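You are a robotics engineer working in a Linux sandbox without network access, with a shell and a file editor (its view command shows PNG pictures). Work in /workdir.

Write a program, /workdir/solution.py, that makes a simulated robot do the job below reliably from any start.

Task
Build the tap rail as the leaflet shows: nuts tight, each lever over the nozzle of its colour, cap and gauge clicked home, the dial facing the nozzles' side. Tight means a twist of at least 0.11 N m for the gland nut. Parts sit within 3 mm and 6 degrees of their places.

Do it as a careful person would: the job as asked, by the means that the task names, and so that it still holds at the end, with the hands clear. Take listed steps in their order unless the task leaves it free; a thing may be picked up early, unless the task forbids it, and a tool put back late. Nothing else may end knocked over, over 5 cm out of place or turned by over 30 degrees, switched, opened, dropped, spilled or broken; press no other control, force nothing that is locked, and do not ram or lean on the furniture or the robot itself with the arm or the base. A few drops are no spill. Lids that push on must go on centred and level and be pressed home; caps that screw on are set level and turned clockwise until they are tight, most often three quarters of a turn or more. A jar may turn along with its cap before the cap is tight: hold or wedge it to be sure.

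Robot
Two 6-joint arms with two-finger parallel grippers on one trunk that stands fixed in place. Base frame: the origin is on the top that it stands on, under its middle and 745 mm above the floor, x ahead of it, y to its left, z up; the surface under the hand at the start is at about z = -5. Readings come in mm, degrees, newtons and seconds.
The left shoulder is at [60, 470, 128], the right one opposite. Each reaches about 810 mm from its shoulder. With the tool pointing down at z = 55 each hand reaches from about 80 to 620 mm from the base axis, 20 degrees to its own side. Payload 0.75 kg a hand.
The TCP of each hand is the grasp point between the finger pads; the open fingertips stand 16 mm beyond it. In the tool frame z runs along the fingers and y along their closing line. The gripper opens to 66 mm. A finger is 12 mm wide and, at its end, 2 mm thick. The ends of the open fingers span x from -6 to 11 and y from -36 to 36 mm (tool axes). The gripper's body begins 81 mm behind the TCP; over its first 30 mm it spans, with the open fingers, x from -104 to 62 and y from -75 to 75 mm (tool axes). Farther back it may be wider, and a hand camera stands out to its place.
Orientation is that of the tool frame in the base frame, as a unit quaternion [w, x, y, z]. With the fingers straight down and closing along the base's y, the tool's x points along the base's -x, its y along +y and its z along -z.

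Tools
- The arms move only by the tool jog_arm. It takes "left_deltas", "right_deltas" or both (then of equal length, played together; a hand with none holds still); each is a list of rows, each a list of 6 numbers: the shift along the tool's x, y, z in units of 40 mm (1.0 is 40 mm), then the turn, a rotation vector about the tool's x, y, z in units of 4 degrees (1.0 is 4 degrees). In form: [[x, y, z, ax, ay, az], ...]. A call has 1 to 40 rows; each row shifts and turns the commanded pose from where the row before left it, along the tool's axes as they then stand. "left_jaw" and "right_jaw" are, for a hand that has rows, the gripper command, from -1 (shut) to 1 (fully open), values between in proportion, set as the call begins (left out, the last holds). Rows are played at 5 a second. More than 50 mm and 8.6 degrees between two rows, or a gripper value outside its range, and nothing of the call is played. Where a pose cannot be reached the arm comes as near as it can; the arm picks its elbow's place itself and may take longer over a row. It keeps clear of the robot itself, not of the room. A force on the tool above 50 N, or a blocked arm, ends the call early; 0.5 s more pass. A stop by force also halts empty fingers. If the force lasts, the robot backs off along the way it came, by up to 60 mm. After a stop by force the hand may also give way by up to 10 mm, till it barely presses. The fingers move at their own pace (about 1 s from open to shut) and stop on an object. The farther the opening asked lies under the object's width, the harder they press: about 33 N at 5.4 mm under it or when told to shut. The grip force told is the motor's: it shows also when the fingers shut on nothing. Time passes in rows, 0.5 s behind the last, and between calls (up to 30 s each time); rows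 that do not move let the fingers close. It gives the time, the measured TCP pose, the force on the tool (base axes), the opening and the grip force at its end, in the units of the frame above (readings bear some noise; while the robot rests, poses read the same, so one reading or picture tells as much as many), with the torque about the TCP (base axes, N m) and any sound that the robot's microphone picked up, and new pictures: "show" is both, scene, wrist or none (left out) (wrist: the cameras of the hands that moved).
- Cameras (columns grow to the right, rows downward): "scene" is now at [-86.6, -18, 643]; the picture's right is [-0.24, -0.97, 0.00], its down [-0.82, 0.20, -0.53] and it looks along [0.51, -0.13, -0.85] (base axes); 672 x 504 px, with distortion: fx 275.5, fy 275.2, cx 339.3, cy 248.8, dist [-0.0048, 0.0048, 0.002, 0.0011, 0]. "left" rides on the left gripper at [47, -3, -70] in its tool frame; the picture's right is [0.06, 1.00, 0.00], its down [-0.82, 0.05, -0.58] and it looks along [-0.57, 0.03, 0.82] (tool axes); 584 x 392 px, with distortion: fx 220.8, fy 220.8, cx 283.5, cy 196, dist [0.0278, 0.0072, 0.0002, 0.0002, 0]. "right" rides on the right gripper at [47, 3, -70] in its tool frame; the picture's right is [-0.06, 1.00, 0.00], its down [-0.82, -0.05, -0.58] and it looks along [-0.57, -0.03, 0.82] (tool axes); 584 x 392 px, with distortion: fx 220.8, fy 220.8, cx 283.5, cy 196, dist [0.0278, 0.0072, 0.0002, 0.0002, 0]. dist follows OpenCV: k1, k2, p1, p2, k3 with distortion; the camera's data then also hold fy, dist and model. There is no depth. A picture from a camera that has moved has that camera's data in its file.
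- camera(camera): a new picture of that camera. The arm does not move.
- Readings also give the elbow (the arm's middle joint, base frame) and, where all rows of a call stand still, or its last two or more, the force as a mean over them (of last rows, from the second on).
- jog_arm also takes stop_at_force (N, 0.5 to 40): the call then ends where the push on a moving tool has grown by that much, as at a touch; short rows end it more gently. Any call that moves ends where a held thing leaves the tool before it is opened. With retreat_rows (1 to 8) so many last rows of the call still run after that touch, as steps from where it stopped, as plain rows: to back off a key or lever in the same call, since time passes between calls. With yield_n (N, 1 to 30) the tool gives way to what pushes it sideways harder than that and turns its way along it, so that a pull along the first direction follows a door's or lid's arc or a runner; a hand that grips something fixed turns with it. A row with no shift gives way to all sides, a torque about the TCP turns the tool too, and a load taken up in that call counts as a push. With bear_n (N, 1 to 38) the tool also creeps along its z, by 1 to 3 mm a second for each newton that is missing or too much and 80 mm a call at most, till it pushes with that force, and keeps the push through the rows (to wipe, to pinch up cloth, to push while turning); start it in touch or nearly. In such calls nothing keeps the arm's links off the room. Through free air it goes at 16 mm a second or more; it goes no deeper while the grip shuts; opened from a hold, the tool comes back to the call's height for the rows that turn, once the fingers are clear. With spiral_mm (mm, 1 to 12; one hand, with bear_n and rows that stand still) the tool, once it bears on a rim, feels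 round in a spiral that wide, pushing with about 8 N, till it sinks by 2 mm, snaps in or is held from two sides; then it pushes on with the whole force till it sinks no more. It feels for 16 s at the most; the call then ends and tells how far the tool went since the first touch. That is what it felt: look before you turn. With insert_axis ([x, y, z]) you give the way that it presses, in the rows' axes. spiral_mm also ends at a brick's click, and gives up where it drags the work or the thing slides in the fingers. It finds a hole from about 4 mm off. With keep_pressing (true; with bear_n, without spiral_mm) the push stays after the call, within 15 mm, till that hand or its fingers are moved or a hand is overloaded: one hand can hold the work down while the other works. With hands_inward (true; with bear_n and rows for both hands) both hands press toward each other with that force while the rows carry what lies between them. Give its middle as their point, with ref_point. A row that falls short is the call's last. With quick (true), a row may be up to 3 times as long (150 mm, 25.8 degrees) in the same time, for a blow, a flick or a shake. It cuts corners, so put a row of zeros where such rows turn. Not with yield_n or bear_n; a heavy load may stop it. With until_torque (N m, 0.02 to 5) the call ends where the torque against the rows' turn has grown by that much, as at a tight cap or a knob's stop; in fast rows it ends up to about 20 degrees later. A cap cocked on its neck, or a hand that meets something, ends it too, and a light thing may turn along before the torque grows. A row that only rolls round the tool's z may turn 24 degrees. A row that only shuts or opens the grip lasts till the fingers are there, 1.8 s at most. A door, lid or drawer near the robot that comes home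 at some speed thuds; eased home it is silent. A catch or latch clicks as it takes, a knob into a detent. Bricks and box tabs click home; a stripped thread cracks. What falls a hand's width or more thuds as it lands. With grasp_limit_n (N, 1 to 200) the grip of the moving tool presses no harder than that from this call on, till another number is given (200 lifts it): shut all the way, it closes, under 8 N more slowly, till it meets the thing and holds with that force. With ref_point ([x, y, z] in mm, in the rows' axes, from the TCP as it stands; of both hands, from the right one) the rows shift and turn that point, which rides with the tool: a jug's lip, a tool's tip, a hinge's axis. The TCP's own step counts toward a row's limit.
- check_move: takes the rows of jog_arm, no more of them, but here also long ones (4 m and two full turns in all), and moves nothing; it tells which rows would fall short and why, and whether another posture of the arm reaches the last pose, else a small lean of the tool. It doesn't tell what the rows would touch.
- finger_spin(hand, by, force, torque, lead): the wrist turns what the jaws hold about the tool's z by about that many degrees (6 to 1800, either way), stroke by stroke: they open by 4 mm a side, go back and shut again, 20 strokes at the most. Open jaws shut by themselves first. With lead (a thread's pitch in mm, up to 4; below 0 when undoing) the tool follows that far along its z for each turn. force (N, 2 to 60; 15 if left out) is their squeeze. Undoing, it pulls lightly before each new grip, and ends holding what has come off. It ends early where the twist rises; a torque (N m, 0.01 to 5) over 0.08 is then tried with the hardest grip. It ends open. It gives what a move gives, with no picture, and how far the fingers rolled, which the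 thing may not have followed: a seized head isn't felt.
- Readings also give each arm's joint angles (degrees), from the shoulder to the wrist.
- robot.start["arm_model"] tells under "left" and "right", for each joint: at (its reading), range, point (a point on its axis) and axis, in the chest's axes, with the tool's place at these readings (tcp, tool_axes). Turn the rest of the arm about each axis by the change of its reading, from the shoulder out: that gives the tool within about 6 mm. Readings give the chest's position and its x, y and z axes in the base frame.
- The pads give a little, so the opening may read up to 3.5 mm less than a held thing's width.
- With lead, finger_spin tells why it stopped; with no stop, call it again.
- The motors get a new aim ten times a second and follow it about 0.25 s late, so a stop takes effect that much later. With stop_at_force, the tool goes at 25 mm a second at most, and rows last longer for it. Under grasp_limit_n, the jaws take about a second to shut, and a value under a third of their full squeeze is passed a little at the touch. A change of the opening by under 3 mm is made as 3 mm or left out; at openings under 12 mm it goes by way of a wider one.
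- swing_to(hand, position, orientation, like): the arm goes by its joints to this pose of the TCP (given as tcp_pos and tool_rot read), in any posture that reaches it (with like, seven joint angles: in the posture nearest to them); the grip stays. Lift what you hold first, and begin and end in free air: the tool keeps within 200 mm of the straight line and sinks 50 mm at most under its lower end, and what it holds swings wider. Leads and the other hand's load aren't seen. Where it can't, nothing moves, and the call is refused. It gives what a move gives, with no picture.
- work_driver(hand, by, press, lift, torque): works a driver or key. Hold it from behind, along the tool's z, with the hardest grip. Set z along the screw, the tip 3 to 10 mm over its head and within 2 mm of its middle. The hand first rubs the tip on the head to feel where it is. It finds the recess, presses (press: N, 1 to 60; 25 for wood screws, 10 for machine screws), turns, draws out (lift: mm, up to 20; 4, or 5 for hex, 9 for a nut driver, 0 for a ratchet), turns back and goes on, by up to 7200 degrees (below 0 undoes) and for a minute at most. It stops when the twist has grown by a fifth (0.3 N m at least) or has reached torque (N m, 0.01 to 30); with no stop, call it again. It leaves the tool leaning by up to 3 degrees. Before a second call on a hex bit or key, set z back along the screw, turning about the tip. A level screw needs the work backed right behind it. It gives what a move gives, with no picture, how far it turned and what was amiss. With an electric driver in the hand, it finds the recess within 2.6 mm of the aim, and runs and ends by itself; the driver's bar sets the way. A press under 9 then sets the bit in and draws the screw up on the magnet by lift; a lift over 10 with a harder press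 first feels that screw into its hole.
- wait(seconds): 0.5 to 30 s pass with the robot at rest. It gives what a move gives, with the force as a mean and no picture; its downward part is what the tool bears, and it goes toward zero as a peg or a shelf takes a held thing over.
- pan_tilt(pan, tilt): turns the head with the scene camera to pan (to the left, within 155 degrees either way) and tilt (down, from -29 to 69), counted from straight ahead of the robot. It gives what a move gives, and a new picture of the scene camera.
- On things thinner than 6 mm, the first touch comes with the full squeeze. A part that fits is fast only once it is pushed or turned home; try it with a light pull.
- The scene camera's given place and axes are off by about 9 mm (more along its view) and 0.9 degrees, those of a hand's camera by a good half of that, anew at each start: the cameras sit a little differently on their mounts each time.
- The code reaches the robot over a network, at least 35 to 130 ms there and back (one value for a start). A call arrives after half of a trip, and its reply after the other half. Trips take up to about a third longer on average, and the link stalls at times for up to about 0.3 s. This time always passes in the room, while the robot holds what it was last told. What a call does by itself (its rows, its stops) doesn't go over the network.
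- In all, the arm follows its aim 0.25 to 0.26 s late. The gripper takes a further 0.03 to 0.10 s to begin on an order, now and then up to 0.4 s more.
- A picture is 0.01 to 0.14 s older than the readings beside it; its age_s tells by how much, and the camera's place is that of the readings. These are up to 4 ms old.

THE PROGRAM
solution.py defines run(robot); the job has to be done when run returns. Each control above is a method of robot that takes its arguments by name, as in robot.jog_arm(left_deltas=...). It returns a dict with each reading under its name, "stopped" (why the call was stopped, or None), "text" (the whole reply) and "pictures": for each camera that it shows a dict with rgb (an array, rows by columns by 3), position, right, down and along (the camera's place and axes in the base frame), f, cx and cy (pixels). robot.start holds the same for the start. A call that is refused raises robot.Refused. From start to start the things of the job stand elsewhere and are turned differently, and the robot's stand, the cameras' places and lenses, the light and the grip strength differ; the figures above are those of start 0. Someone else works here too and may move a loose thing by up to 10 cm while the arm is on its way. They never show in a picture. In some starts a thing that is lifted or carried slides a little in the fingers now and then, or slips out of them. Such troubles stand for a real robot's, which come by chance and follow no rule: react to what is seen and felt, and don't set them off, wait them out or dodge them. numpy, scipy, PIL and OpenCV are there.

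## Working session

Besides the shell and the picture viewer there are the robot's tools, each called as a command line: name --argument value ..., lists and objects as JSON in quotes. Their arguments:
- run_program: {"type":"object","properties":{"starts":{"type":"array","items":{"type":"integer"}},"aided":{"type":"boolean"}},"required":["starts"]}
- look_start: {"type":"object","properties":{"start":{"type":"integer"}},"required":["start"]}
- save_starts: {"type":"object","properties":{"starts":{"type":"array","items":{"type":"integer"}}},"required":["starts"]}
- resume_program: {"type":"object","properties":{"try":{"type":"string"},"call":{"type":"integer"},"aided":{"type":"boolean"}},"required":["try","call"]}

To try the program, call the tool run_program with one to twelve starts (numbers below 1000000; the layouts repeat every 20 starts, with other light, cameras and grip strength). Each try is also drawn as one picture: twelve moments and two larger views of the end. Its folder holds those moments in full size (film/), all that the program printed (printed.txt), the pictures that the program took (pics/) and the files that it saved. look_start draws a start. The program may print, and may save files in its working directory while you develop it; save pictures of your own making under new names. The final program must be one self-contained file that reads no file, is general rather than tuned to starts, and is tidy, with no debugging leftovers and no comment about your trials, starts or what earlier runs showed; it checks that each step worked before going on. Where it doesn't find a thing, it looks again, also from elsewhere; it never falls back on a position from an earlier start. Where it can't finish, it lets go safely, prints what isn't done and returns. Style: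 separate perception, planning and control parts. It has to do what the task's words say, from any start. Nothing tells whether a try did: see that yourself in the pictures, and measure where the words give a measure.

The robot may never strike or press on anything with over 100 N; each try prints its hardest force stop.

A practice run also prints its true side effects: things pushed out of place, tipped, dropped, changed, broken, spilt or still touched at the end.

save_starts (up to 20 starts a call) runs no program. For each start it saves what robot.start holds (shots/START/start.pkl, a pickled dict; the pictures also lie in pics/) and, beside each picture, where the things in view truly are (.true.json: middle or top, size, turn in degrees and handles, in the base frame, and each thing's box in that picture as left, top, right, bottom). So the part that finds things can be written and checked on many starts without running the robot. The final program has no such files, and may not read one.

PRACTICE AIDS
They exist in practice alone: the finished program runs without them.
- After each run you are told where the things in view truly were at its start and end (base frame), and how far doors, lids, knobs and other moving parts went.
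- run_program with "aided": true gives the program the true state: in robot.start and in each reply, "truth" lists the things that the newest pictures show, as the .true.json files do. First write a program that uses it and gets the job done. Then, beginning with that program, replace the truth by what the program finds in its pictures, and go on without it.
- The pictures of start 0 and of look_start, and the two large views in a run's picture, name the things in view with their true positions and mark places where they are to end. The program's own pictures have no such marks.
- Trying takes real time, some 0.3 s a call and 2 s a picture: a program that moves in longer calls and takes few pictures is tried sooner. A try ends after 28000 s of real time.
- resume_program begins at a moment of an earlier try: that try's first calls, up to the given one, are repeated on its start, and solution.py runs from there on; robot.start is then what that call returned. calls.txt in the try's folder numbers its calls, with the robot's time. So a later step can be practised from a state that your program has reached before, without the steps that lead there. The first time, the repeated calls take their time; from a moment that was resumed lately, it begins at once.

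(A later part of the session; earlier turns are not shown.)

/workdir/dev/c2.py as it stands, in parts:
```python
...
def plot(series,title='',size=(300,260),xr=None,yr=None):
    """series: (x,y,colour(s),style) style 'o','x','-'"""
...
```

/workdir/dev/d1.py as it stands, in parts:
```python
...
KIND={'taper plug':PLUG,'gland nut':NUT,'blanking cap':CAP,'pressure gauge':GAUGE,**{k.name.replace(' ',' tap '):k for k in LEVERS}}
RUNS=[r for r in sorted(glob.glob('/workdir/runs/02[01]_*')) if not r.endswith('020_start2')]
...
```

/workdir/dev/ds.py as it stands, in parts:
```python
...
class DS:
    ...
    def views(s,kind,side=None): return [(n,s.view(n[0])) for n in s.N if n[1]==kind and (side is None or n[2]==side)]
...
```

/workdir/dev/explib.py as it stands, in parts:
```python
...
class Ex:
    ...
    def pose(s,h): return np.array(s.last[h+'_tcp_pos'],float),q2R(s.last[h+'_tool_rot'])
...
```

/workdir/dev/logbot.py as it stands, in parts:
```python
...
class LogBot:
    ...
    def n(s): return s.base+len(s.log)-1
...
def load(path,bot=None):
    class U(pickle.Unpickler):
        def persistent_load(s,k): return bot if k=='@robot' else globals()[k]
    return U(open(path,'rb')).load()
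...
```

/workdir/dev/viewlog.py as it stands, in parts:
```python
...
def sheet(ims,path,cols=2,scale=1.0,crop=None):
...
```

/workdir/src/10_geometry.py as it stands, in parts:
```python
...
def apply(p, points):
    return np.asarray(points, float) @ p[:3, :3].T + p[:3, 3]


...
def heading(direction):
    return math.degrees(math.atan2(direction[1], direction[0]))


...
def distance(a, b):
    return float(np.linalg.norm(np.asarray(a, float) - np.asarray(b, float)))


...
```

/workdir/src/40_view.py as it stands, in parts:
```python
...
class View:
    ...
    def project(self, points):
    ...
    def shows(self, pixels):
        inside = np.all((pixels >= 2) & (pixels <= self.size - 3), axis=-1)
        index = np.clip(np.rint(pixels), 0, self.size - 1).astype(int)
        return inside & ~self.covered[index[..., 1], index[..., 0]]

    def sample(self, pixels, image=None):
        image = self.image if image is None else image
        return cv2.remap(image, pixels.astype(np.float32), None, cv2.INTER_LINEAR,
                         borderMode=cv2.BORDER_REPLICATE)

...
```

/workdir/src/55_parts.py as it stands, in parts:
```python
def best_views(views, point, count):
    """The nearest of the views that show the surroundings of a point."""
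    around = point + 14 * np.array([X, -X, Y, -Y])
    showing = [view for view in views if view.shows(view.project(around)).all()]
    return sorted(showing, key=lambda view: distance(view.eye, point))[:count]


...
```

```bash
cd /workdir && cat layouts.txt | head -150; cat dev/viewlog.py; ls start0/pics; cat dev/x0.py
```

```text
--- 0 [340.7, 88.2, 213.3] [353.7, -220.9, 244.3] [-13.8, 58.1]
   blanking cap   [198, 294, 15] [22, 22, 20] 74 0 [5, 25] 
   blue tap lever [303, -324, 12] [20, 56, 14] -6 0 [5, 19] 
   gland nut      [357, 129, 12] [36, 36, 14] 130 0 [5, 19] 
   gland nut      [246, 317, 12] [36, 36, 14] -12 0 [5, 19] 
   gland nut      [265, 168, 12] [36, 36, 14] -83 0 [5, 19] 
   pressure gauge [282, -255, 16] [50, 22, 76] 65 90 [5, 27] 
   red tap lever  [239, -352, 12] [20, 56, 14] 134 0 [5, 19] 
   tap rail       [255, -63, 22] [290, 79, 54] 158 0 [-5, 49] 
   tap rail leafl [528, -64, 127] [420, 193, 265] -87 0 [-5, 260] 
   tap rail parts [260, 221, 8] [200, 220, 26] -89 0 [-5, 21] 
   tap rail parts [274, -347, 7] [200, 220, 25] -75 0 [-5, 20] 
   taper plug     [369, 226, 32] [20, 20, 55] 14 0 [5, 60] 
   taper plug     [187, 124, 32] [20, 20, 55] -41 0 [5, 60] 
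   taper plug     [358, 332, 22] [20, 20, 55] -125 0 [-5, 50] 
   yellow tap lev [336, -438, 11] [20, 56, 14] 45 20 [-6, 27] 
--- 1 [338.0, 100.6, 246.1] [362.6, -205.2, 218.7] [-5.7, 60.1]
   blanking cap   [153, 225, 10] [22, 22, 20] 27 0 [0, 20] 
   blue tap lever [393, -270, 17] [20, 56, 14] -59 0 [10, 24] 
   gland nut      [272, 319, 14] [36, 36, 14] 13 28 [-2, 30] 
   gland nut      [390, 318, 17] [36, 36, 14] 46 0 [10, 24] 
   gland nut      [248, 117, 17] [36, 36, 14] 10 0 [10, 24] 
   pressure gauge [326, -438, 21] [50, 22, 76] 129 90 [10, 32] 
   red tap lever  [466, -436, 17] [20, 56, 14] -90 0 [10, 24] 
   tap rail       [272, -47, 27] [290, 79, 54] -19 0 [0, 54] 
   tap rail leafl [585, -80, 132] [420, 193, 265] -86 0 [0, 265] 
   tap rail parts [363, -351, 12] [200, 220, 25] -90 0 [0, 25] 
   tap rail parts [311, 215, 13] [200, 220, 26] -87 0 [0, 26] 
   taper plug     [352, 256, 37] [20, 20, 55] 84 0 [10, 65] 
   taper plug     [409, 171, 37] [20, 20, 55] -136 0 [10, 65] 
   taper plug     [366, 177, 37] [20, 20, 55] -51 0 [10, 65] 
   yellow tap lev [221, -253, 9] [20, 56, 14] -97 90 [-4, 21] 
--- 2 [328.9, 339.3, 305.0] [288.2, -14.9, 210.4] [6.8, 57.7]
   blanking cap   [240, 387, 13] [22, 22, 20] 75 0 [3, 23] 
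   blue tap lever [349, -214, 7] [20, 56, 14] 99 15 [-8, 21] 
   gland nut      [328, 458, 6] [36, 36, 14] 176 23 [-8, 20] 
   gland nut      [258, 465, 7] [36, 36, 14] 155 26 [-10, 23] 
   gland nut      [285, 313, 10] [36, 36, 14] -32 0 [3, 17] 
   pressure gauge [271, -179, 14] [50, 22, 76] 150 90 [3, 25] 
   red tap lever  [260, -111, 10] [20, 56, 14] -86 0 [3, 17] 
   tap rail       [259, 62, 20] [290, 79, 54] -159 0 [-7, 47] 
   tap rail leafl [528, 38, 125] [420, 193, 265] -97 0 [-7, 258] 
   tap rail parts [228, -204, 5] [200, 220, 25] -97 0 [-7, 18] 
   tap rail parts [299, 351, 6] [200, 220, 26] -97 0 [-7, 19] 
   taper plug     [288, 366, 30] [20, 20, 55] 28 0 [3, 58] 
   taper plug     [404, 308, 30] [20, 20, 55] 142 0 [3, 58] 
   taper plug     [208, 298, 30] [20, 20, 55] -5 0 [3, 58] 
   yellow tap lev [306, -293, 10] [20, 56, 14] -116 0 [3, 17] 
--- 3 [367.8, 307.1, 218.9] [350.5, -42.9, 217.1] [4.5, 50.9]
   blanking cap   [163, 356, 10] [22, 22, 20] 94 90 [-4, 23] 
   blue tap lever [429, -258, 16] [20, 56, 14] 163 0 [9, 23] 
   gland nut      [331, 387, 16] [36, 36, 14] -33 0 [9, 23] 
   gland nut      [228, 416, 16] [36, 36, 14] 121 0 [9, 23] 
   gland nut      [239, 252, 16] [36, 36, 14] -109 0 [9, 23] 
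   pressure gauge [235, -130, 15] [50, 22, 76] 163 83 [-6, 37] 
   red tap lever  [483, -246, 16] [20, 56, 14] -157 0 [9, 23] 
   tap rail       [343, 81, 26] [290, 79, 54] -40 0 [-1, 53] 
   tap rail leafl [607, 69, 132] [420, 193, 265] -80 0 [-1, 264] 
   tap rail parts [294, 356, 12] [200, 220, 26] -82 0 [-1, 25] 
   tap rail parts [373, -199, 12] [200, 220, 25] -82 0 [-1, 24] 
   taper plug     [322, 501, 9] [20, 20, 55] 25 87 [-5, 23] 
   taper plug     [359, 323, 37] [20, 20, 55] -61 0 [9, 64] 
   taper plug     [414, 368, 27] [20, 20, 55] 164 0 [-1, 54] 
   yellow tap lev [487, -141, 13] [20, 56, 14] -125 16 [-1, 27] 
--- 4 [318.1, 271.8, 294.5] [286.3, -34.4, 209.8] [6.2, 60.1]
   blanking cap   [227, 417, 12] [22, 22, 20] 135 0 [2, 22] 
   blue tap lever [307, -168, 9] [20, 56, 14] -60 0 [2, 16] 
   gland nut      [299, 425, 6] [36, 36, 14] -37 28 [-11, 24] 
   gland nut      [406, 230, 5] [36, 36, 14] 23 23 [-11, 21] 
   gland nut      [237, 270, 9] [36, 36, 14] 126 0 [2, 16] 
   pressure gauge [321, -336, 13] [50, 22, 76] -155 90 [2, 24] 
   red tap lever  [204, -349, 1] [20, 56, 14] -19 90 [-11, 14] 
   tap rail       [286, 79, 19] [290, 79, 54] 32 0 [-8, 46] 
   tap rail leafl [534, 5, 125] [420, 193, 265] -97 0 [-8, 257] 
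   tap rail parts [236, -232, 4] [200, 220, 25] -102 0 [-8, 17] 
   tap rail parts [297, 318, 5] [200, 220, 26] -97 0 [-8, 18] 
   taper plug     [363, 402, 29] [20, 20, 55] -54 0 [2, 57] 
   taper plug     [322, 313, 29] [20, 20, 55] -120 0 [2, 57] 
   taper plug     [144, 305, 2] [20, 20, 55] -93 87 [-14, 17] 
   yellow tap lev [189, -204, 9] [20, 56, 14] 70 0 [2, 16] 
--- 5 [323.7, 265.0, 282.2] [352.6, -27.7, 211.6] [8.2, 55.3]
   blanking cap   [283, 392, 17] [22, 22, 20] 102 0 [7, 27] 
   blue tap lever [332, -306, 14] [20, 56, 14] -139 0 [7, 21] 
   gland nut      [514, 394, 11] [36, 36, 14] -136 29 [-7, 30] 
   gland nut      [361, 423, 14] [36, 36, 14] 98 0 [7, 21] 
   gland nut      [379, 232, 4] [36, 36, 14] -141 0 [-3, 11] 
   pressure gauge [218, -303, 16] [50, 22, 76] 31 100 [-6, 37] 
   red tap lever  [372, -136, 14] [20, 56, 14] -32 0 [7, 21] 
   tap rail       [306, 104, 24] [290, 79, 54] 13 0 [-3, 51] 
   tap rail leafl [575, 8, 129] [420, 193, 265] -103 0 [-3, 262] 
   tap rail parts [248, -198, 9] [200, 220, 25] -102 0 [-3, 22] 
   tap rail parts [387, 364, 10] [200, 220, 26] -104 0 [-3, 23] 
   taper plug     [450, 373, 34] [20, 20, 55] 78 0 [7, 62] 
   taper plug     [432, 324, 34] [20, 20, 55] 170 0 [7, 62] 
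   taper plug     [465, 268, 34] [20, 20, 55] 164 0 [7, 62] 
   yellow tap lev [234, -207, 14] [20, 56, 14] -44 0 [7, 21] 
--- 6 [330.0, 123.0, 210.1] [329.7, -124.2, 210.0] [-5.5, 59.9]
   blanking cap   [264, 332, 12] [22, 22, 20] 164 0 [1, 22] 
   blue tap lever [264, -294, 8] [20, 56, 14] -170 0 [1, 15] 
   gland nut      [345, 364, 6] [36, 36, 14] -120 30 [-12, 24] 
   gland nut      [418, 149, 7] [36, 36, 14] -129 31 [-12, 25] 
   gland nut      [354, 130, -2] [36, 36, 14] -64 0 [-9, 5] 
   pressure gauge [338, -220, 12] [50, 22, 76] -57 90 [1, 23] 
   red tap lever  [403, -392, 8] [20, 56, 14] -129 0 [1, 15] 
   tap rail       [282, -24, 18] [290, 79, 54] -33 0 [-9, 45] 
   tap rail leafl [600, 9, 124] [420, 193, 265] -89 0 [-9, 257] 
   tap rail parts [353, 258, 4] [200, 220, 26] -93 0 [-9, 17] 
   tap rail parts [319, -301, 4] [200, 220, 25] -93 0 [-9, 16] 
   taper plug     [489, 217, 12] [20, 20, 55] -65 58 [-14, 39] 
   taper plug     [296, 257, 29] [20, 20, 55] 141 0 [1, 56] 
   taper plug     [244, 168, 29] [20, 20, 55] 62 0 [1, 56] 
   yellow tap lev [253, -396, 8] [20, 56, 14] -109 0 [1, 15] 
--- 7 [335.8, 105.2, 214.3] [335.1, -109.6, 214.2] [-5.3, 54.3]
   blanking cap   [238, 319, 16] [22, 22, 20] -93 0 [6, 26] 
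   blue tap lever [406, -272, 13] [20, 56, 14] -66 0 [6, 20] 
   gland nut      [291, 295, 13] [36, 36, 14] -13 0 [6, 20] 
   gland nut      [213, 212, 9] [36, 36, 14] -104 24 [-6, 25] 
   gland nut      [303, 167, 13] [36, 36, 14] -33 0 [6, 20] 
   pressure gauge [235, -279, 17] [50, 22, 76] 2 90 [6, 28] 
   red tap lever  [365, -416, 13] [20, 56, 14] 156 0 [6, 20] 
   tap rail       [329, -65, 23] [290, 79, 54] -97 0 [-4, 50] 
   tap rail leafl [578, -55, 128] [420, 193, 265] -85 0 [-4, 261] 
   tap rail parts [331, 220, 9] [200, 220, 26] -91 0 [-4, 22] 
   tap rail parts [319, -340, 8] [200, 220, 25] -91 0 [-4, 21] 
   taper plug     [413, 177, 33] [20, 20, 55] -180 0 [6, 61] 
   taper plug     [473, 226, 5] [20, 20, 55] -106 87 [-10, 21] 
   taper plug     [400, 218, 33] [20, 20, 55] -54 0 [6, 61] 
   yellow tap lev [437, -411, 10] [20, 56, 14] 40 19 [-5, 25] 
--- 8 [341.0, 241.4, 268.7] [341.7, -83.6, 217.4] [11.2, 54.9]
   blanking cap   [196, 374, 10] [22, 22, 20] 59 0 [-1, 20] 
   blue tap lever [440, -296, 16] [20, 56, 14] 2 0 [9, 23] 
   gland nut      [342, 437, 13] [36, 36, 14] -69 23 [-2, 28] 
   gland nut      [314, 377, 16] [36, 36, 14] 102 0 [9, 23] 
   gland nut      [346, 234, 16] [36, 36, 14] 26 0 [9, 23] 
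   pressure gauge [479, -190, 20] [50, 22, 76] -128 90 [9, 31] 
   red tap lever  [420, -122, 15] [20, 56, 14] -159 17 [-1, 30] 
   tap rail       [308, 48, 26] [290, 79, 54] 173 0 [-1, 53] 
   tap rail leafl [630, 31, 132] [420, 193, 265] -85 0 [-1, 265] 
   tap rail parts [380, -232, 12] [200, 220, 25] -85 0 [-1, 24] 
   tap rail parts [334, 326, 12] [200, 220, 26] -85 0 [-1, 25] 
   taper plug     [439, 381, 37] [20, 20, 55] -130 0 [9, 64] 
   taper plug     [489, 305, 9] [20, 20, 55] -72 87 [-5, 23] 
   taper plug     [282, 322, 37] [20, 20, 55] -168 0 [9, 64] 
   yellow tap lev [316, -226, 16] [20, 56, 14] 160 0 [9, 23] 
--- 9 [353.3, 222.0, 231.6] [338.2, -100.4, 232.3] [14.2, 55.1]
   blanking cap   [162, 354, 0] [22, 22, 20] -131 0 [-10, 10] 
   blue tap lever [348, -242, 7] [20, 56, 14] -131 0 [0, 14] 
   gland nut      [244, 257, 7] [36, 36, 14] -89 0 [0, 14] 
   gland nut      [284, 330, 7] [36, 36, 14] -167 0 [0, 14] 
   gland nut      [325, 176, -3] [36, 36, 14] -81 0 [-10, 4] 
import cv2,pickle,numpy as np,sys
def sheet(ims,path,cols=2,scale=1.0,crop=None):
    out=[]
    for name,im in ims:
        im=np.ascontiguousarray(im[:,:,::-1])
        if crop: im=im[crop[1]:crop[3],crop[0]:crop[2]]
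        im=cv2.resize(im,None,fx=scale,fy=scale,interpolation=cv2.INTER_CUBIC)
        cv2.putText(im,str(name),(5,20),0,0.6,(0,255,255),2); out.append(im)
    H=max(o.shape[0] for o in out);W=max(o.shape[1] for o in out)
    out=[cv2.copyMakeBorder(o,0,H-o.shape[0],0,W-o.shape[1],0) for o in out]
    while len(out)%cols: out.append(out[0]*0)
    cv2.imwrite(path,np.vstack([np.hstack(out[i:i+cols]) for i in range(0,len(out),cols)]))
if __name__=='__main__':
    L=pickle.load(open(sys.argv[1],'rb'))
    idx=eval(sys.argv[2]); ims=[(i,p['rgb']) for i in idx for c,p in L[i][2].get('pictures',{}).items()]
    sheet(ims,sys.argv[3],int(sys.argv[4]),float(sys.argv[5]),eval(sys.argv[6]) if len(sys.argv)>6 else None)
000_left.json
000_left.png
000_right.json
000_right.png
000_scene.json
000_scene.png

class Part:
    def __init__(s,name,shape,place): s.name,s.shape,s.pose,s.grasp=name,shape,place,None
SH={'taper plug':plug_shape(),'gland nut':nut_shape(),'blanking cap':cap_shape(),'pressure gauge':gauge_shape()}
def from_truth(t,dz):
    n=t['name']; P=pose(t['centre'][:2]+[t['foot_top_z'][0]+dz],rotation(Z*t['yaw']))
    if 'lever' in n: return Part(n,lever_shape(),P@shift(0,17.5,0))
    if 'gauge' in n: P[2,3]=t['centre'][2]+dz; P=P@turn(X,90)@shift(0,0,-38)
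    return Part(n,SH[n],P)
def startup(b):
    c=Crew(b)
    for arm in c.arms.values(): arm.take_over(); c.park(arm)
    c.head=c.look_with_head(); tr=b.log[-1][2]['truth']; c.bench=first_look(c.head)
    for side in('right','left'):
        arm=c.arms[side]; c.calibrate_mount(arm); c.calibrate(arm)
        board=c.bench.boards[side]; mid=apply(board.pose,(0,0,10)); out=unit((mid-arm.linkage.shoulder)*[1,1,0]); tan=np.cross(Z,out); n=0
        for roll,d in((90,-80*tan),(90,80*tan),(0,0*out)):
            tool=c.choose_view(arm,mid+d,[(roll,290,o,0) for o in(0,8,-8,16,-16,24,-24)])
            if tool is not None: n+=c.sight(arm,board,c.look_from(arm,tool),n>=1)
    dz=c.bench.table-[t for t in tr if t['name']=='tap rail'][0]['foot_top_z'][0]
    c.bench.parts=[from_truth(t,dz) for t in tr if 'rail' not in t['name']]
    return c
def rel(c,T): return difference(inverse(c.bench.rail.pose)@T,np.eye(4))
def hand_view(arm,pic):
    v=View(pic,arm.calibration.mount); mask_fingers(v,np.eye(4),arm.opening); return v
def say(arm,r,label):
    print(f"{b_.n} {label}: err {difference(arm.tool,arm.linkage.tool(arm.goal))} F {arm.force} T {r.get(arm.side+'_wrist_torque')} w {arm.opening} gf {r[arm.side+'_grasp_force']}", ' | '.join(l for l in r['text'].split('\n') if not l.startswith(('t:','left_','right_','chest','head','truth','left joints','right joints')))[:500])
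def best_yaw(c,arm,make,yaws,opening,without):
    sp=c.space(arm,opening,without); best=None
    for y in yaws:
        qs=[arm.linkage.joints(T) for T in make(y)]
        m=min(arm.linkage.margin(q) for q in qs); g=min(sp.gap(q) for q in qs)
        s=min(m,5)*3+min(g,6)-max(abs(q[5]) for q in qs)/60
        if best is None or s>best[0]: best=(s,y,m,g)
    if best[2]<0 or best[3]<1: print("yaw",best)
    return best[1]
def refit(c,arm,part,view,sig=(5,5,1,1,1,10),R=WIDE):
    f=max((fit(part.shape,[view],shift(x,y,0)@part.pose,spread(sig),R,anchor=part.pose) for x,y in((0,0),(4,0),(-4,0),(0,4),(0,-4))),key=lambda f:f.support)
    print(b_.n,'refit',part.name,round(f.support,2),difference(f.pose,part.pose)); part.pose=f.pose; b_.note('fit',part.name,view.pose,f.pose,arm.side)
def inhand(arm,r):
    p=arm.load; v=hand_view(arm,r['pictures'][arm.side]); f=fit(p.shape,[v],p.grasp,spread([2,.5,1.5,1,4,4]),NEAR)
    print(b_.n,'inhand',round(f.support,2),difference(f.pose,p.grasp)); p.grasp=f.pose; b_.note('hand',p.name,v.pose,f.pose,arm.side)
def pick(c,arm,part,G,width,force=200):
    """G: tool in part frame"""
    op=min(width+18,66); back=shift(0,0,-45)
    v=c.look_from(arm,part.pose@G@back,op); refit(c,arm,part,v)
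    arm.slide(part.pose@G@shift(0,0,-18)); arm.settle(1.0,2); refit(c,arm,part,arm.view(),(2,2,1,1,1,5),NEAR)
    r=arm.slide(part.pose@G,7); n=b_.n; ok=arm.settle(.8,4)
    r=arm.grip(0,grasp_limit_n=force); part.grasp=inverse(arm.tool)@part.pose; arm.load=part
    r=arm.slide(shift(0,0,40)@arm.linkage.tool(arm.goal),show='wrist',rest=1); inhand(arm,r)
def assembly(c,without=None):
    s=Shape().add(RAIL)
    return s
def look_rail(c,arm,r):
    v=arm.view(r['pictures'][arm.side]); cl=Shape()
    for p in c.bench.parts: cl.add(p.shape,arm.tool@p.grasp if p is arm.load else p.pose,edges=False)
    f=fit(RAIL,[v],c.bench.rail.pose,spread([2,2,2,.4,.4,.5]),NEAR,cl); print(b_.n,'rail',round(f.support,2),round(f.length),difference(f.pose,c.bench.rail.pose)); b_.note('fit','rail',v.pose,f.pose,arm.side); return f.pose
def topgrip(yaw,tip,x=1.5): return turn(Z,yaw)@pose((0,0,tip+FINGERTIP),DOWN)@shift(-x,0,0)
def truth_of(b,name):
    r=b.camera(camera='scene'); return [(t['centre'],t['yaw'],t['tilt'],t['foot_top_z']) for t in r['truth'] if name in t['name']]

def where(arm,site): return difference(inverse(site)@arm.tool@arm.load.grasp,np.eye(4))
def moveto(arm,site,x,y,z,pace=5,**k): return arm.slide(site@shift(x,y,z)@inverse(arm.load.grasp),pace,**k)
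def tru(b,side,near,r=30):
    x=b.camera(camera=side); print('   truth',[(t['name'][-6:],t['centre'],t['yaw'],t['tilt'],t['foot_top_z']) for t in x['truth'] if distance(t['centre'][:2],near[:2])<r and 'leaf' not in t['name'] and 'board' not in t['name']])
def carry_over(c,arm,x,z,yaws):
    p=arm.load; site=c.bench.rail.pose@shift(x,0,0)
    ys=best_yaw(c,arm,lambda y:[site@shift(0,0,z)@turn(Z,y)@inverse(p.grasp)],yaws,40,(p,))
    r=c.travel(arm,site@shift(0,0,z+12)@turn(Z,ys)@inverse(p.grasp),rest=1,show='wrist'); inhand(arm,r); R=look_rail(c,arm,r); c.bench.rail.pose=level(R,c.bench.table); return R@shift(x,0,0)@turn(Z,ys)
def descend(arm,site,zs,dx=0,dy=0,stop=4):
    out=[]
    for z in zs:
        r=moveto(arm,site,dx,dy,z); w=where(arm,site); snd=extra(r)
        out.append(f'{z}:({w[0]:.1f},{w[1]:.1f},{w[2]:.1f},y{w[5]:.0f})F{arm.force[2]:.0f}{snd or ""}')
        if w[2]>z+stop: break
    print(b_.n,' '.join(out)); return w
def let_go(c,arm,site,z,opening):
    p=arm.load; moveto(arm,site,0,0,z); arm.grip(opening); arm.load=None; p.pose=site@shift(0,0,z)
    return arm.slide(shift(0,0,45)@arm.linkage.tool(arm.goal),show='wrist',rest=1)
def grip_pose(point,closing,approach,depth):
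    z,y=unit(approach),unit(closing); x=np.cross(y,z); return pose(np.array(point,float)+(depth-FINGERTIP)*z-PAD_X*x,np.c_[x,y,z])
def extra(r): return [l for l in r['text'].split('\n') if not l.startswith(('t:','left_','right_','chest','head','truth','left joints','right joints'))]
def press(c,arm,top,forces,yaws=range(0,360,15)):
    y=best_yaw(c,arm,lambda y:[top@topgrip(y,3,3)],yaws,0,()); c.travel(arm,top@topgrip(y,12,3),0); arm.slide(top@topgrip(y,2,3),5); arm.settle(.8,3); arm.slide(top@topgrip(y,-1,3),5); out=[]
    for f in forces:
        r=arm.follow([arm.goal],5,push=np.array([0,0,-f,0,0,0.])); out.append(f"{f}:{apply(inverse(top)@arm.tool,(3,0,FINGERTIP)).round(1)}F{arm.force[2]:.0f}{extra(r) or ''}")
    print(b_.n,'press',' '.join(out)); arm.follow([arm.goal],10); return arm.slide(top@topgrip(y,45,3),show='wrist',rest=1,opening=50)
```

```bash
cd /workdir/dev && export OMP_NUM_THREADS=1 && cat > t.py <<'EOF'
from ds import *
d=DS('021_start13')
ims=[(n[1]+n[2],v.rgb) for n,v in d.views('board','right')+d.views('over','right')][:6]
sheet(ims,'/workdir/v/a.png',3)
for t in d.truth: print(t)
for s in('left','right'): print(d.bench.boards[s].pose[:3,3],heading(d.bench.boards[s].pose[:3,0]))
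EOF
python t.py
```

```text
{'name': 'tap rail', 'centre': [250.0, -24.0, 20.0], 'size': [290.0, 79.0, 54.0], 'yaw': -121.0, 'tilt': 0, 'foot_top_z': [-7.0, 47.0]}
{'name': 'taper plug', 'centre': [237.0, 397.0, 2.0], 'size': [20.0, 20.0, 55.0], 'yaw': -168.0, 'tilt': 87, 'foot_top_z': [-13.0, 18.0]}
{'name': 'red tap lever', 'centre': [448.0, -221.0, 10.0], 'size': [20.0, 56.0, 14.0], 'yaw': -97.0, 'tilt': 0, 'foot_top_z': [3.0, 17.0]}
{'name': 'taper plug', 'centre': [311.0, 304.0, 30.0], 'size': [20.0, 20.0, 55.0], 'yaw': 154.0, 'tilt': 0, 'foot_top_z': [3.0, 58.0]}
{'name': 'yellow tap lever', 'centre': [351.0, -216.0, 10.0], 'size': [20.0, 56.0, 14.0], 'yaw': -142.0, 'tilt': 0, 'foot_top_z': [3.0, 17.0]}
{'name': 'taper plug', 'centre': [216.0, 238.0, 30.0], 'size': [20.0, 20.0, 55.0], 'yaw': -15.0, 'tilt': 0, 'foot_top_z': [3.0, 58.0]}
{'name': 'blue tap lever', 'centre': [397.0, -344.0, 10.0], 'size': [20.0, 56.0, 14.0], 'yaw': -130.0, 'tilt': 0, 'foot_top_z': [3.0, 17.0]}
{'name': 'gland nut', 'centre': [194.0, 302.0, 10.0], 'size': [36.0, 36.0, 14.0], 'yaw': 179.0, 'tilt': 0, 'foot_top_z': [3.0, 17.0]}
{'name': 'gland nut', 'centre': [363.0, 197.0, 7.0], 'size': [36.0, 36.0, 14.0], 'yaw': 103.0, 'tilt': 25, 'foot_top_z': [-7.0, 21.0]}
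{'name': 'gland nut', 'centre': [189.0, 140.0, 10.0], 'size': [36.0, 36.0, 14.0], 'yaw': -104.0, 'tilt': 0, 'foot_top_z': [3.0, 17.0]}
{'name': 'blanking cap', 'centre': [90.0, 252.0, 3.0], 'size': [22.0, 22.0, 20.0], 'yaw': 43.0, 'tilt': 0, 'foot_top_z': [-7.0, 13.0]}
{'name': 'pressure gauge', 'centre': [464.0, -320.0, 14.0], 'size': [50.0, 22.0, 76.0], 'yaw': -137.0, 'tilt': 90, 'foot_top_z': [3.0, 25.0]}
{'name': 'tap rail parts board', 'centre': [230.0, 246.0, 6.0], 'size': [200.0, 220.0, 26.0], 'yaw': -77.0, 'tilt': 0, 'foot_top_z': [-7.0, 19.0]}
{'name': 'tap rail parts board', 'centre': [367.0, -283.0, 5.0], 'size': [200.0, 220.0, 25.0], 'yaw': -81.0, 'tilt': 0, 'foot_top_z': [-7.0, 18.0]}
[231.48 248.82  -9.69] -76.3947946783781
[ 365.11 -274.91   -9.69] 9.958762688075481
```

View /workdir/v/a.png

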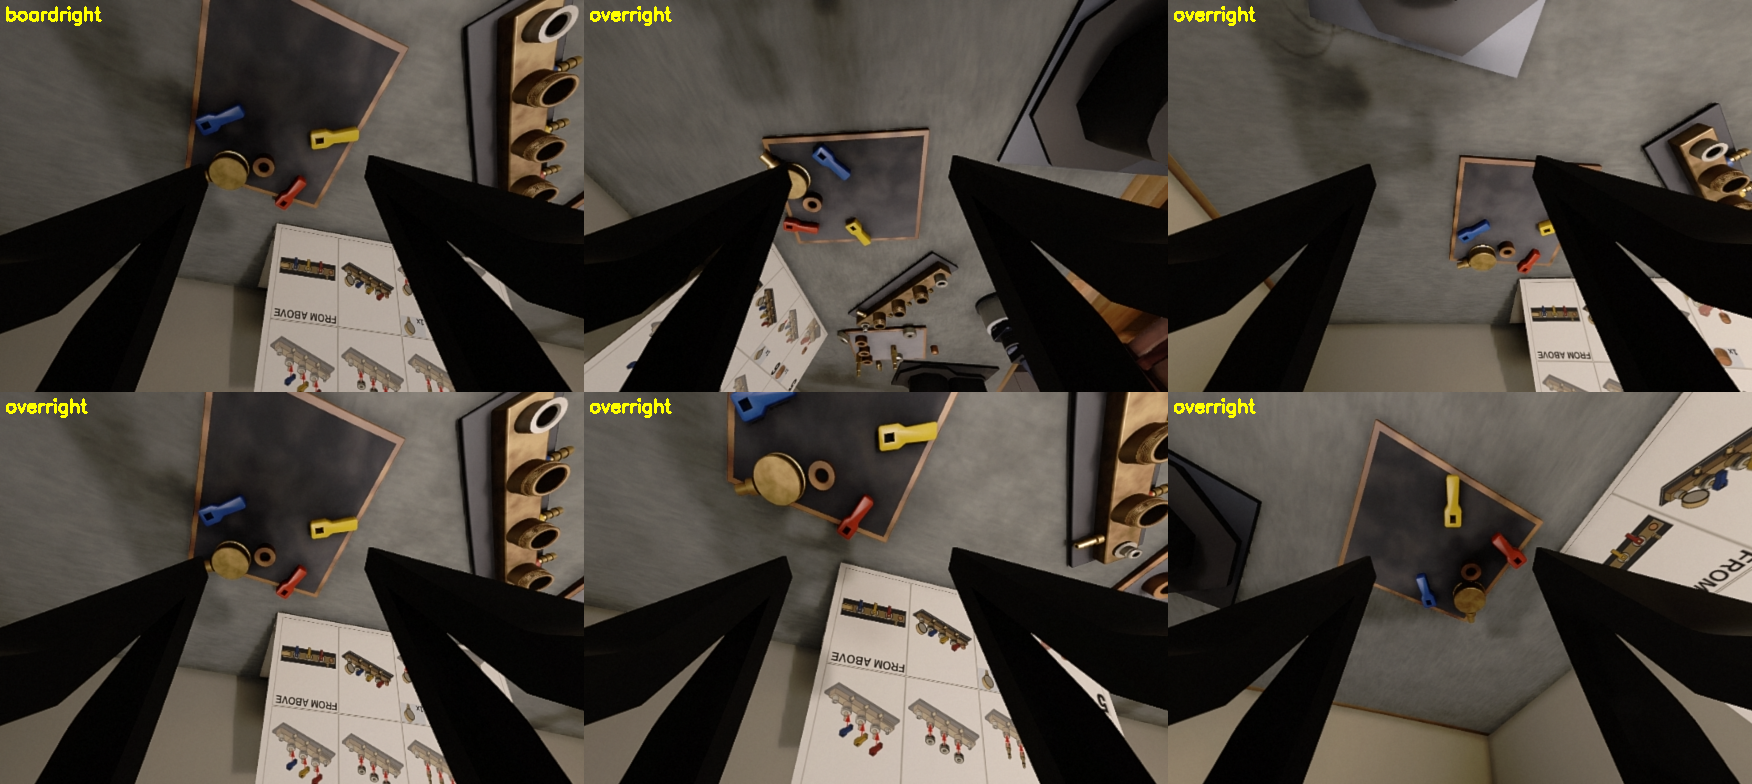

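```bash
cd /workdir/dev && export OMP_NUM_THREADS=1 && cat > t.py <<'EOF'
from d1 import *
ims=[]
for r in RUNS:
    d=DS(r); n,v=d.views('board','left')[0]
    c=v.project(apply(d.bench.boards['left'].pose,(0,0,10))).astype(int)
    x0=int(np.clip(c[0]-160,0,584-320)); ims.append((r[-7:],v.rgb[0:250,x0:x0+320]))
sheet(ims,'/workdir/v/a.png',5,1.2)
EOF
python t.py
```

```text
(no output)
```

View /workdir/v/a.png

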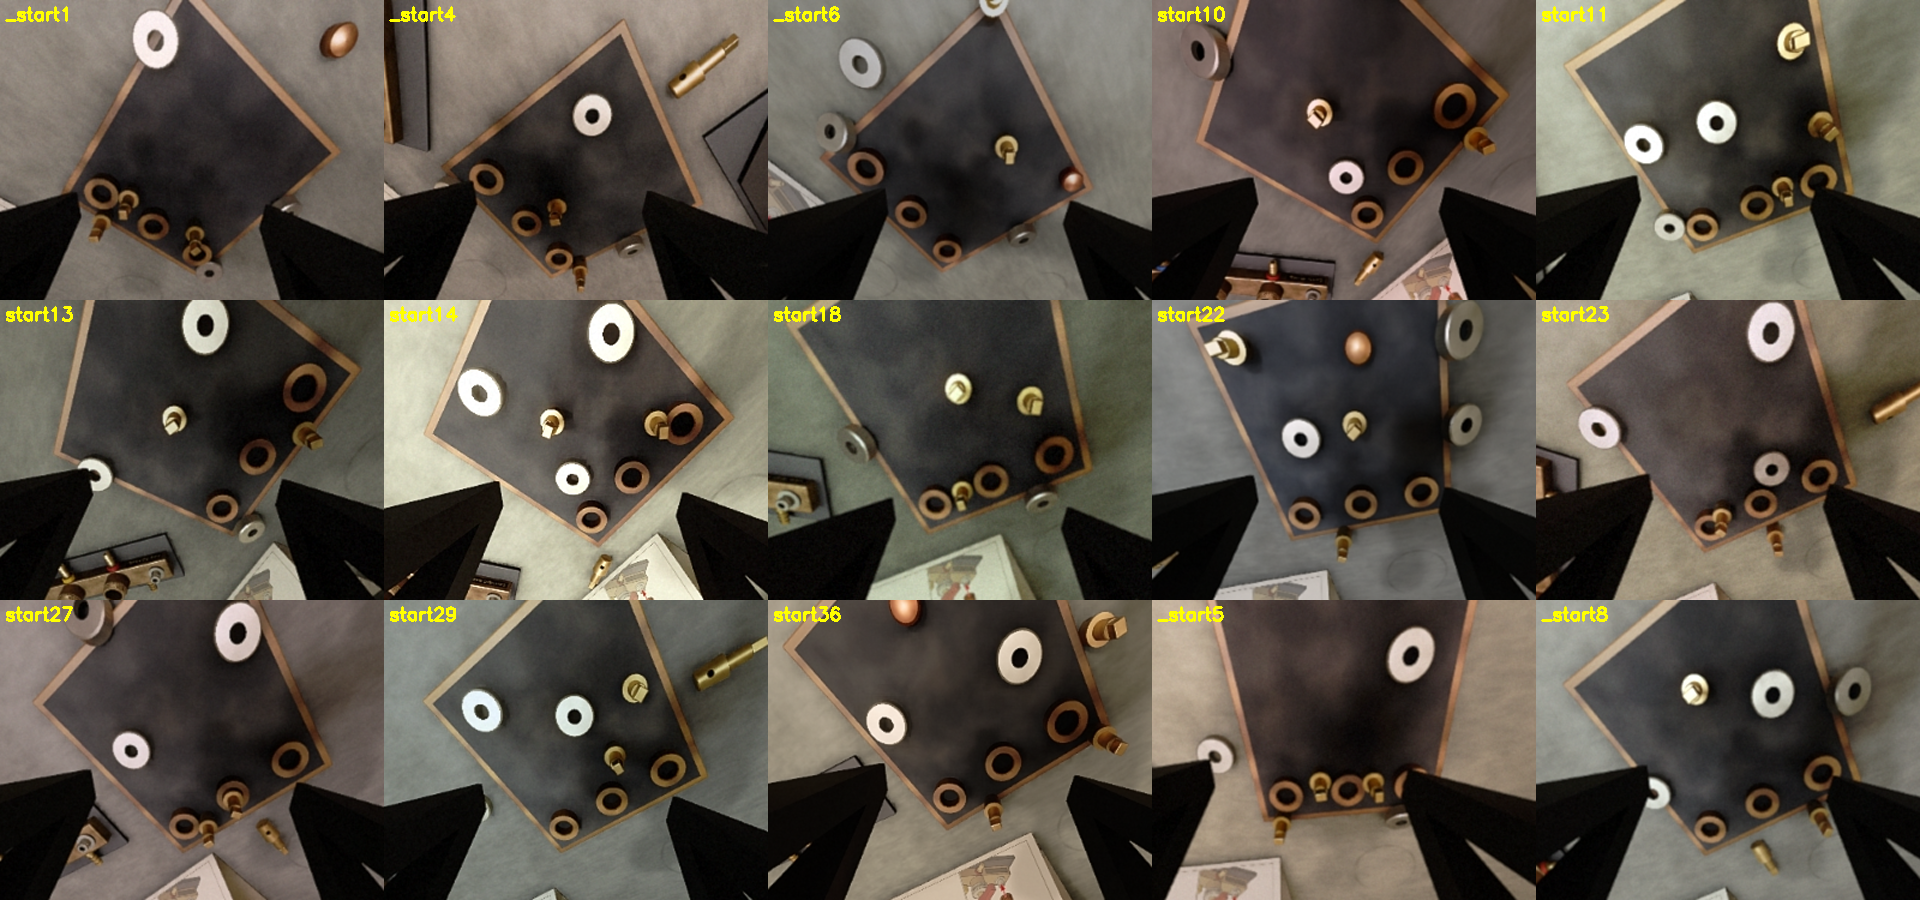

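```bash
cd /workdir/dev && export OMP_NUM_THREADS=1 && cat > t.py <<'EOF'
from d1 import *
R=pickle.load(open('d1.pkl','rb')); D={}
def tint(v):
    L=np.log(v.image+12); t=np.dstack([L[...,0]-L[...,1],L[...,1]-L[...,2]])
    return t
def tints(v):
    px=v.image[:v.size[1]//2:4,::4].reshape(-1,3); px=px[(px.min(1)>35)&(px.max(1)<240)]
    w=np.median(px/px.mean(1,keepdims=True),0); L=np.log(v.image/w+12); return np.dstack([L[...,0]-L[...,1],L[...,1]-L[...,2]]),w
S=collections.defaultdict(list); M=collections.defaultdict(list)
for r in RUNS:
    d=DS(r)
    for side in('left','right'):
        vs=[v for n,v in d.views('over',side)]; T={id(v):tints(v) for v in vs}
        print(r[-7:],side,np.array([T[id(v)][1] for v in vs]).mean(0),np.array([T[id(v)][1] for v in vs]).std(0))
        for rr,s,t,f,g,n,dt,c in R:
            if rr!=r or s!=side: continue
            k=KIND[t['name']]
            if distance(apply(f.pose,k.middle),c)>6: continue
            al=[]
            for v in best_views(vs,c,3):
                px=v.project(apply(f.pose,k.core)); px=px[v.shows(px)]; x=v.sample(px[None],T[id(v)][0])[0]; S[k.name]+=list(x[::25]); al+=list(x)
            M[k.name].append(np.median(al,0))
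        b=d.bench.boards[side].pose
        for v in vs:
            for nm,P in(('wood',[(96.5,y,10) for y in range(-100,100,40)]),('board',[(x,-60,10) for x in range(-80,80,40)]),('table',[(x,-140,0) for x in range(-80,80,40)])):
                px=v.project(apply(b,P)); px=px[v.shows(px)]
                if len(px): S[nm]+=list(v.sample(px[None],T[id(v)][0])[0])
ims=[plot([(*np.array(x).T,(200,60,60),'x')]+([(*np.array(M[k]).T,(0,0,255),'o')] if k in M else []),k,(330,330),(-1,1.5),(-1,1.5)) for k,x in S.items()]
for k in M: print(k,np.median(M[k],0),np.std(M[k],0))
sheet(ims,'/workdir/v/a.png',5)
EOF
python t.py
```

```text
_start1 left [1.08 1.   0.92] [0. 0. 0.]
_start1 right [1.02 1.01 0.97] [0. 0. 0.]
_start4 left [1.11 0.99 0.9 ] [0.01 0.   0.01]
_start4 right [1.02 1.06 0.92] [0. 0. 0.]
_start6 left [1.04 1.02 0.94] [0.01 0.   0.01]
_start6 right [1.05 1.05 0.9 ] [0.   0.   0.01]
start10 left [1.12 0.97 0.91] [0.01 0.   0.01]
start10 right [1.05 1.03 0.92] [0. 0. 0.]
start11 left [1.05 1.04 0.91] [0. 0. 0.]
start11 right [1.11 1.05 0.83] [0.   0.01 0.  ]
start13 left [1.05 1.03 0.91] [0.   0.   0.01]
start13 right [1.07 1.01 0.93] [0. 0. 0.]
start14 left [1.06 1.04 0.9 ] [0. 0. 0.]
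start14 right [1.05 1.02 0.93] [0.   0.   0.01]
start18 left [1.03 1.07 0.89] [0.01 0.01 0.01]
start18 right [1.09 1.   0.92] [0.   0.01 0.  ]
start22 left [1.02 1.01 0.98] [0.01 0.   0.01]
start22 right [1. 1. 1.] [0. 0. 0.]
start23 left [1.12 1.02 0.86] [0.01 0.01 0.01]
start23 right [1.08 1.03 0.89] [0.   0.   0.01]
start27 left [1.09 0.98 0.93] [0. 0. 0.]
start27 right [1.06 1.02 0.92] [0. 0. 0.]
start29 left [1.01 1.03 0.96] [0. 0. 0.]
start29 right [1.   1.06 0.94] [0. 0. 0.]
start36 left [1.11 1.02 0.87] [0. 0. 0.]
start36 right [1.03 1.   0.96] [0. 0. 0.]
_start5 left [1.13 1.   0.86] [0.01 0.   0.01]
_start5 right [1.07 1.03 0.9 ] [0. 0. 0.]
_start8 left [1.03 1.02 0.95] [0.01 0.   0.01]
_start8 right [1.08 0.99 0.93] [0. 0. 0.]
taper plug [0.22 0.43] [0.07 0.13]
gland nut [ 0.01 -0.01] [0.03 0.07]
blanking cap [0.3  0.22] [0.12 0.11]
red lever [0.82 0.07] [0.25 0.21]
yellow lever [0.14 0.83] [0.04 0.27]
blue lever [-0.27 -0.43] [0.12 0.04]
pressure gauge [0.17 0.41] [0.09 0.25]
```

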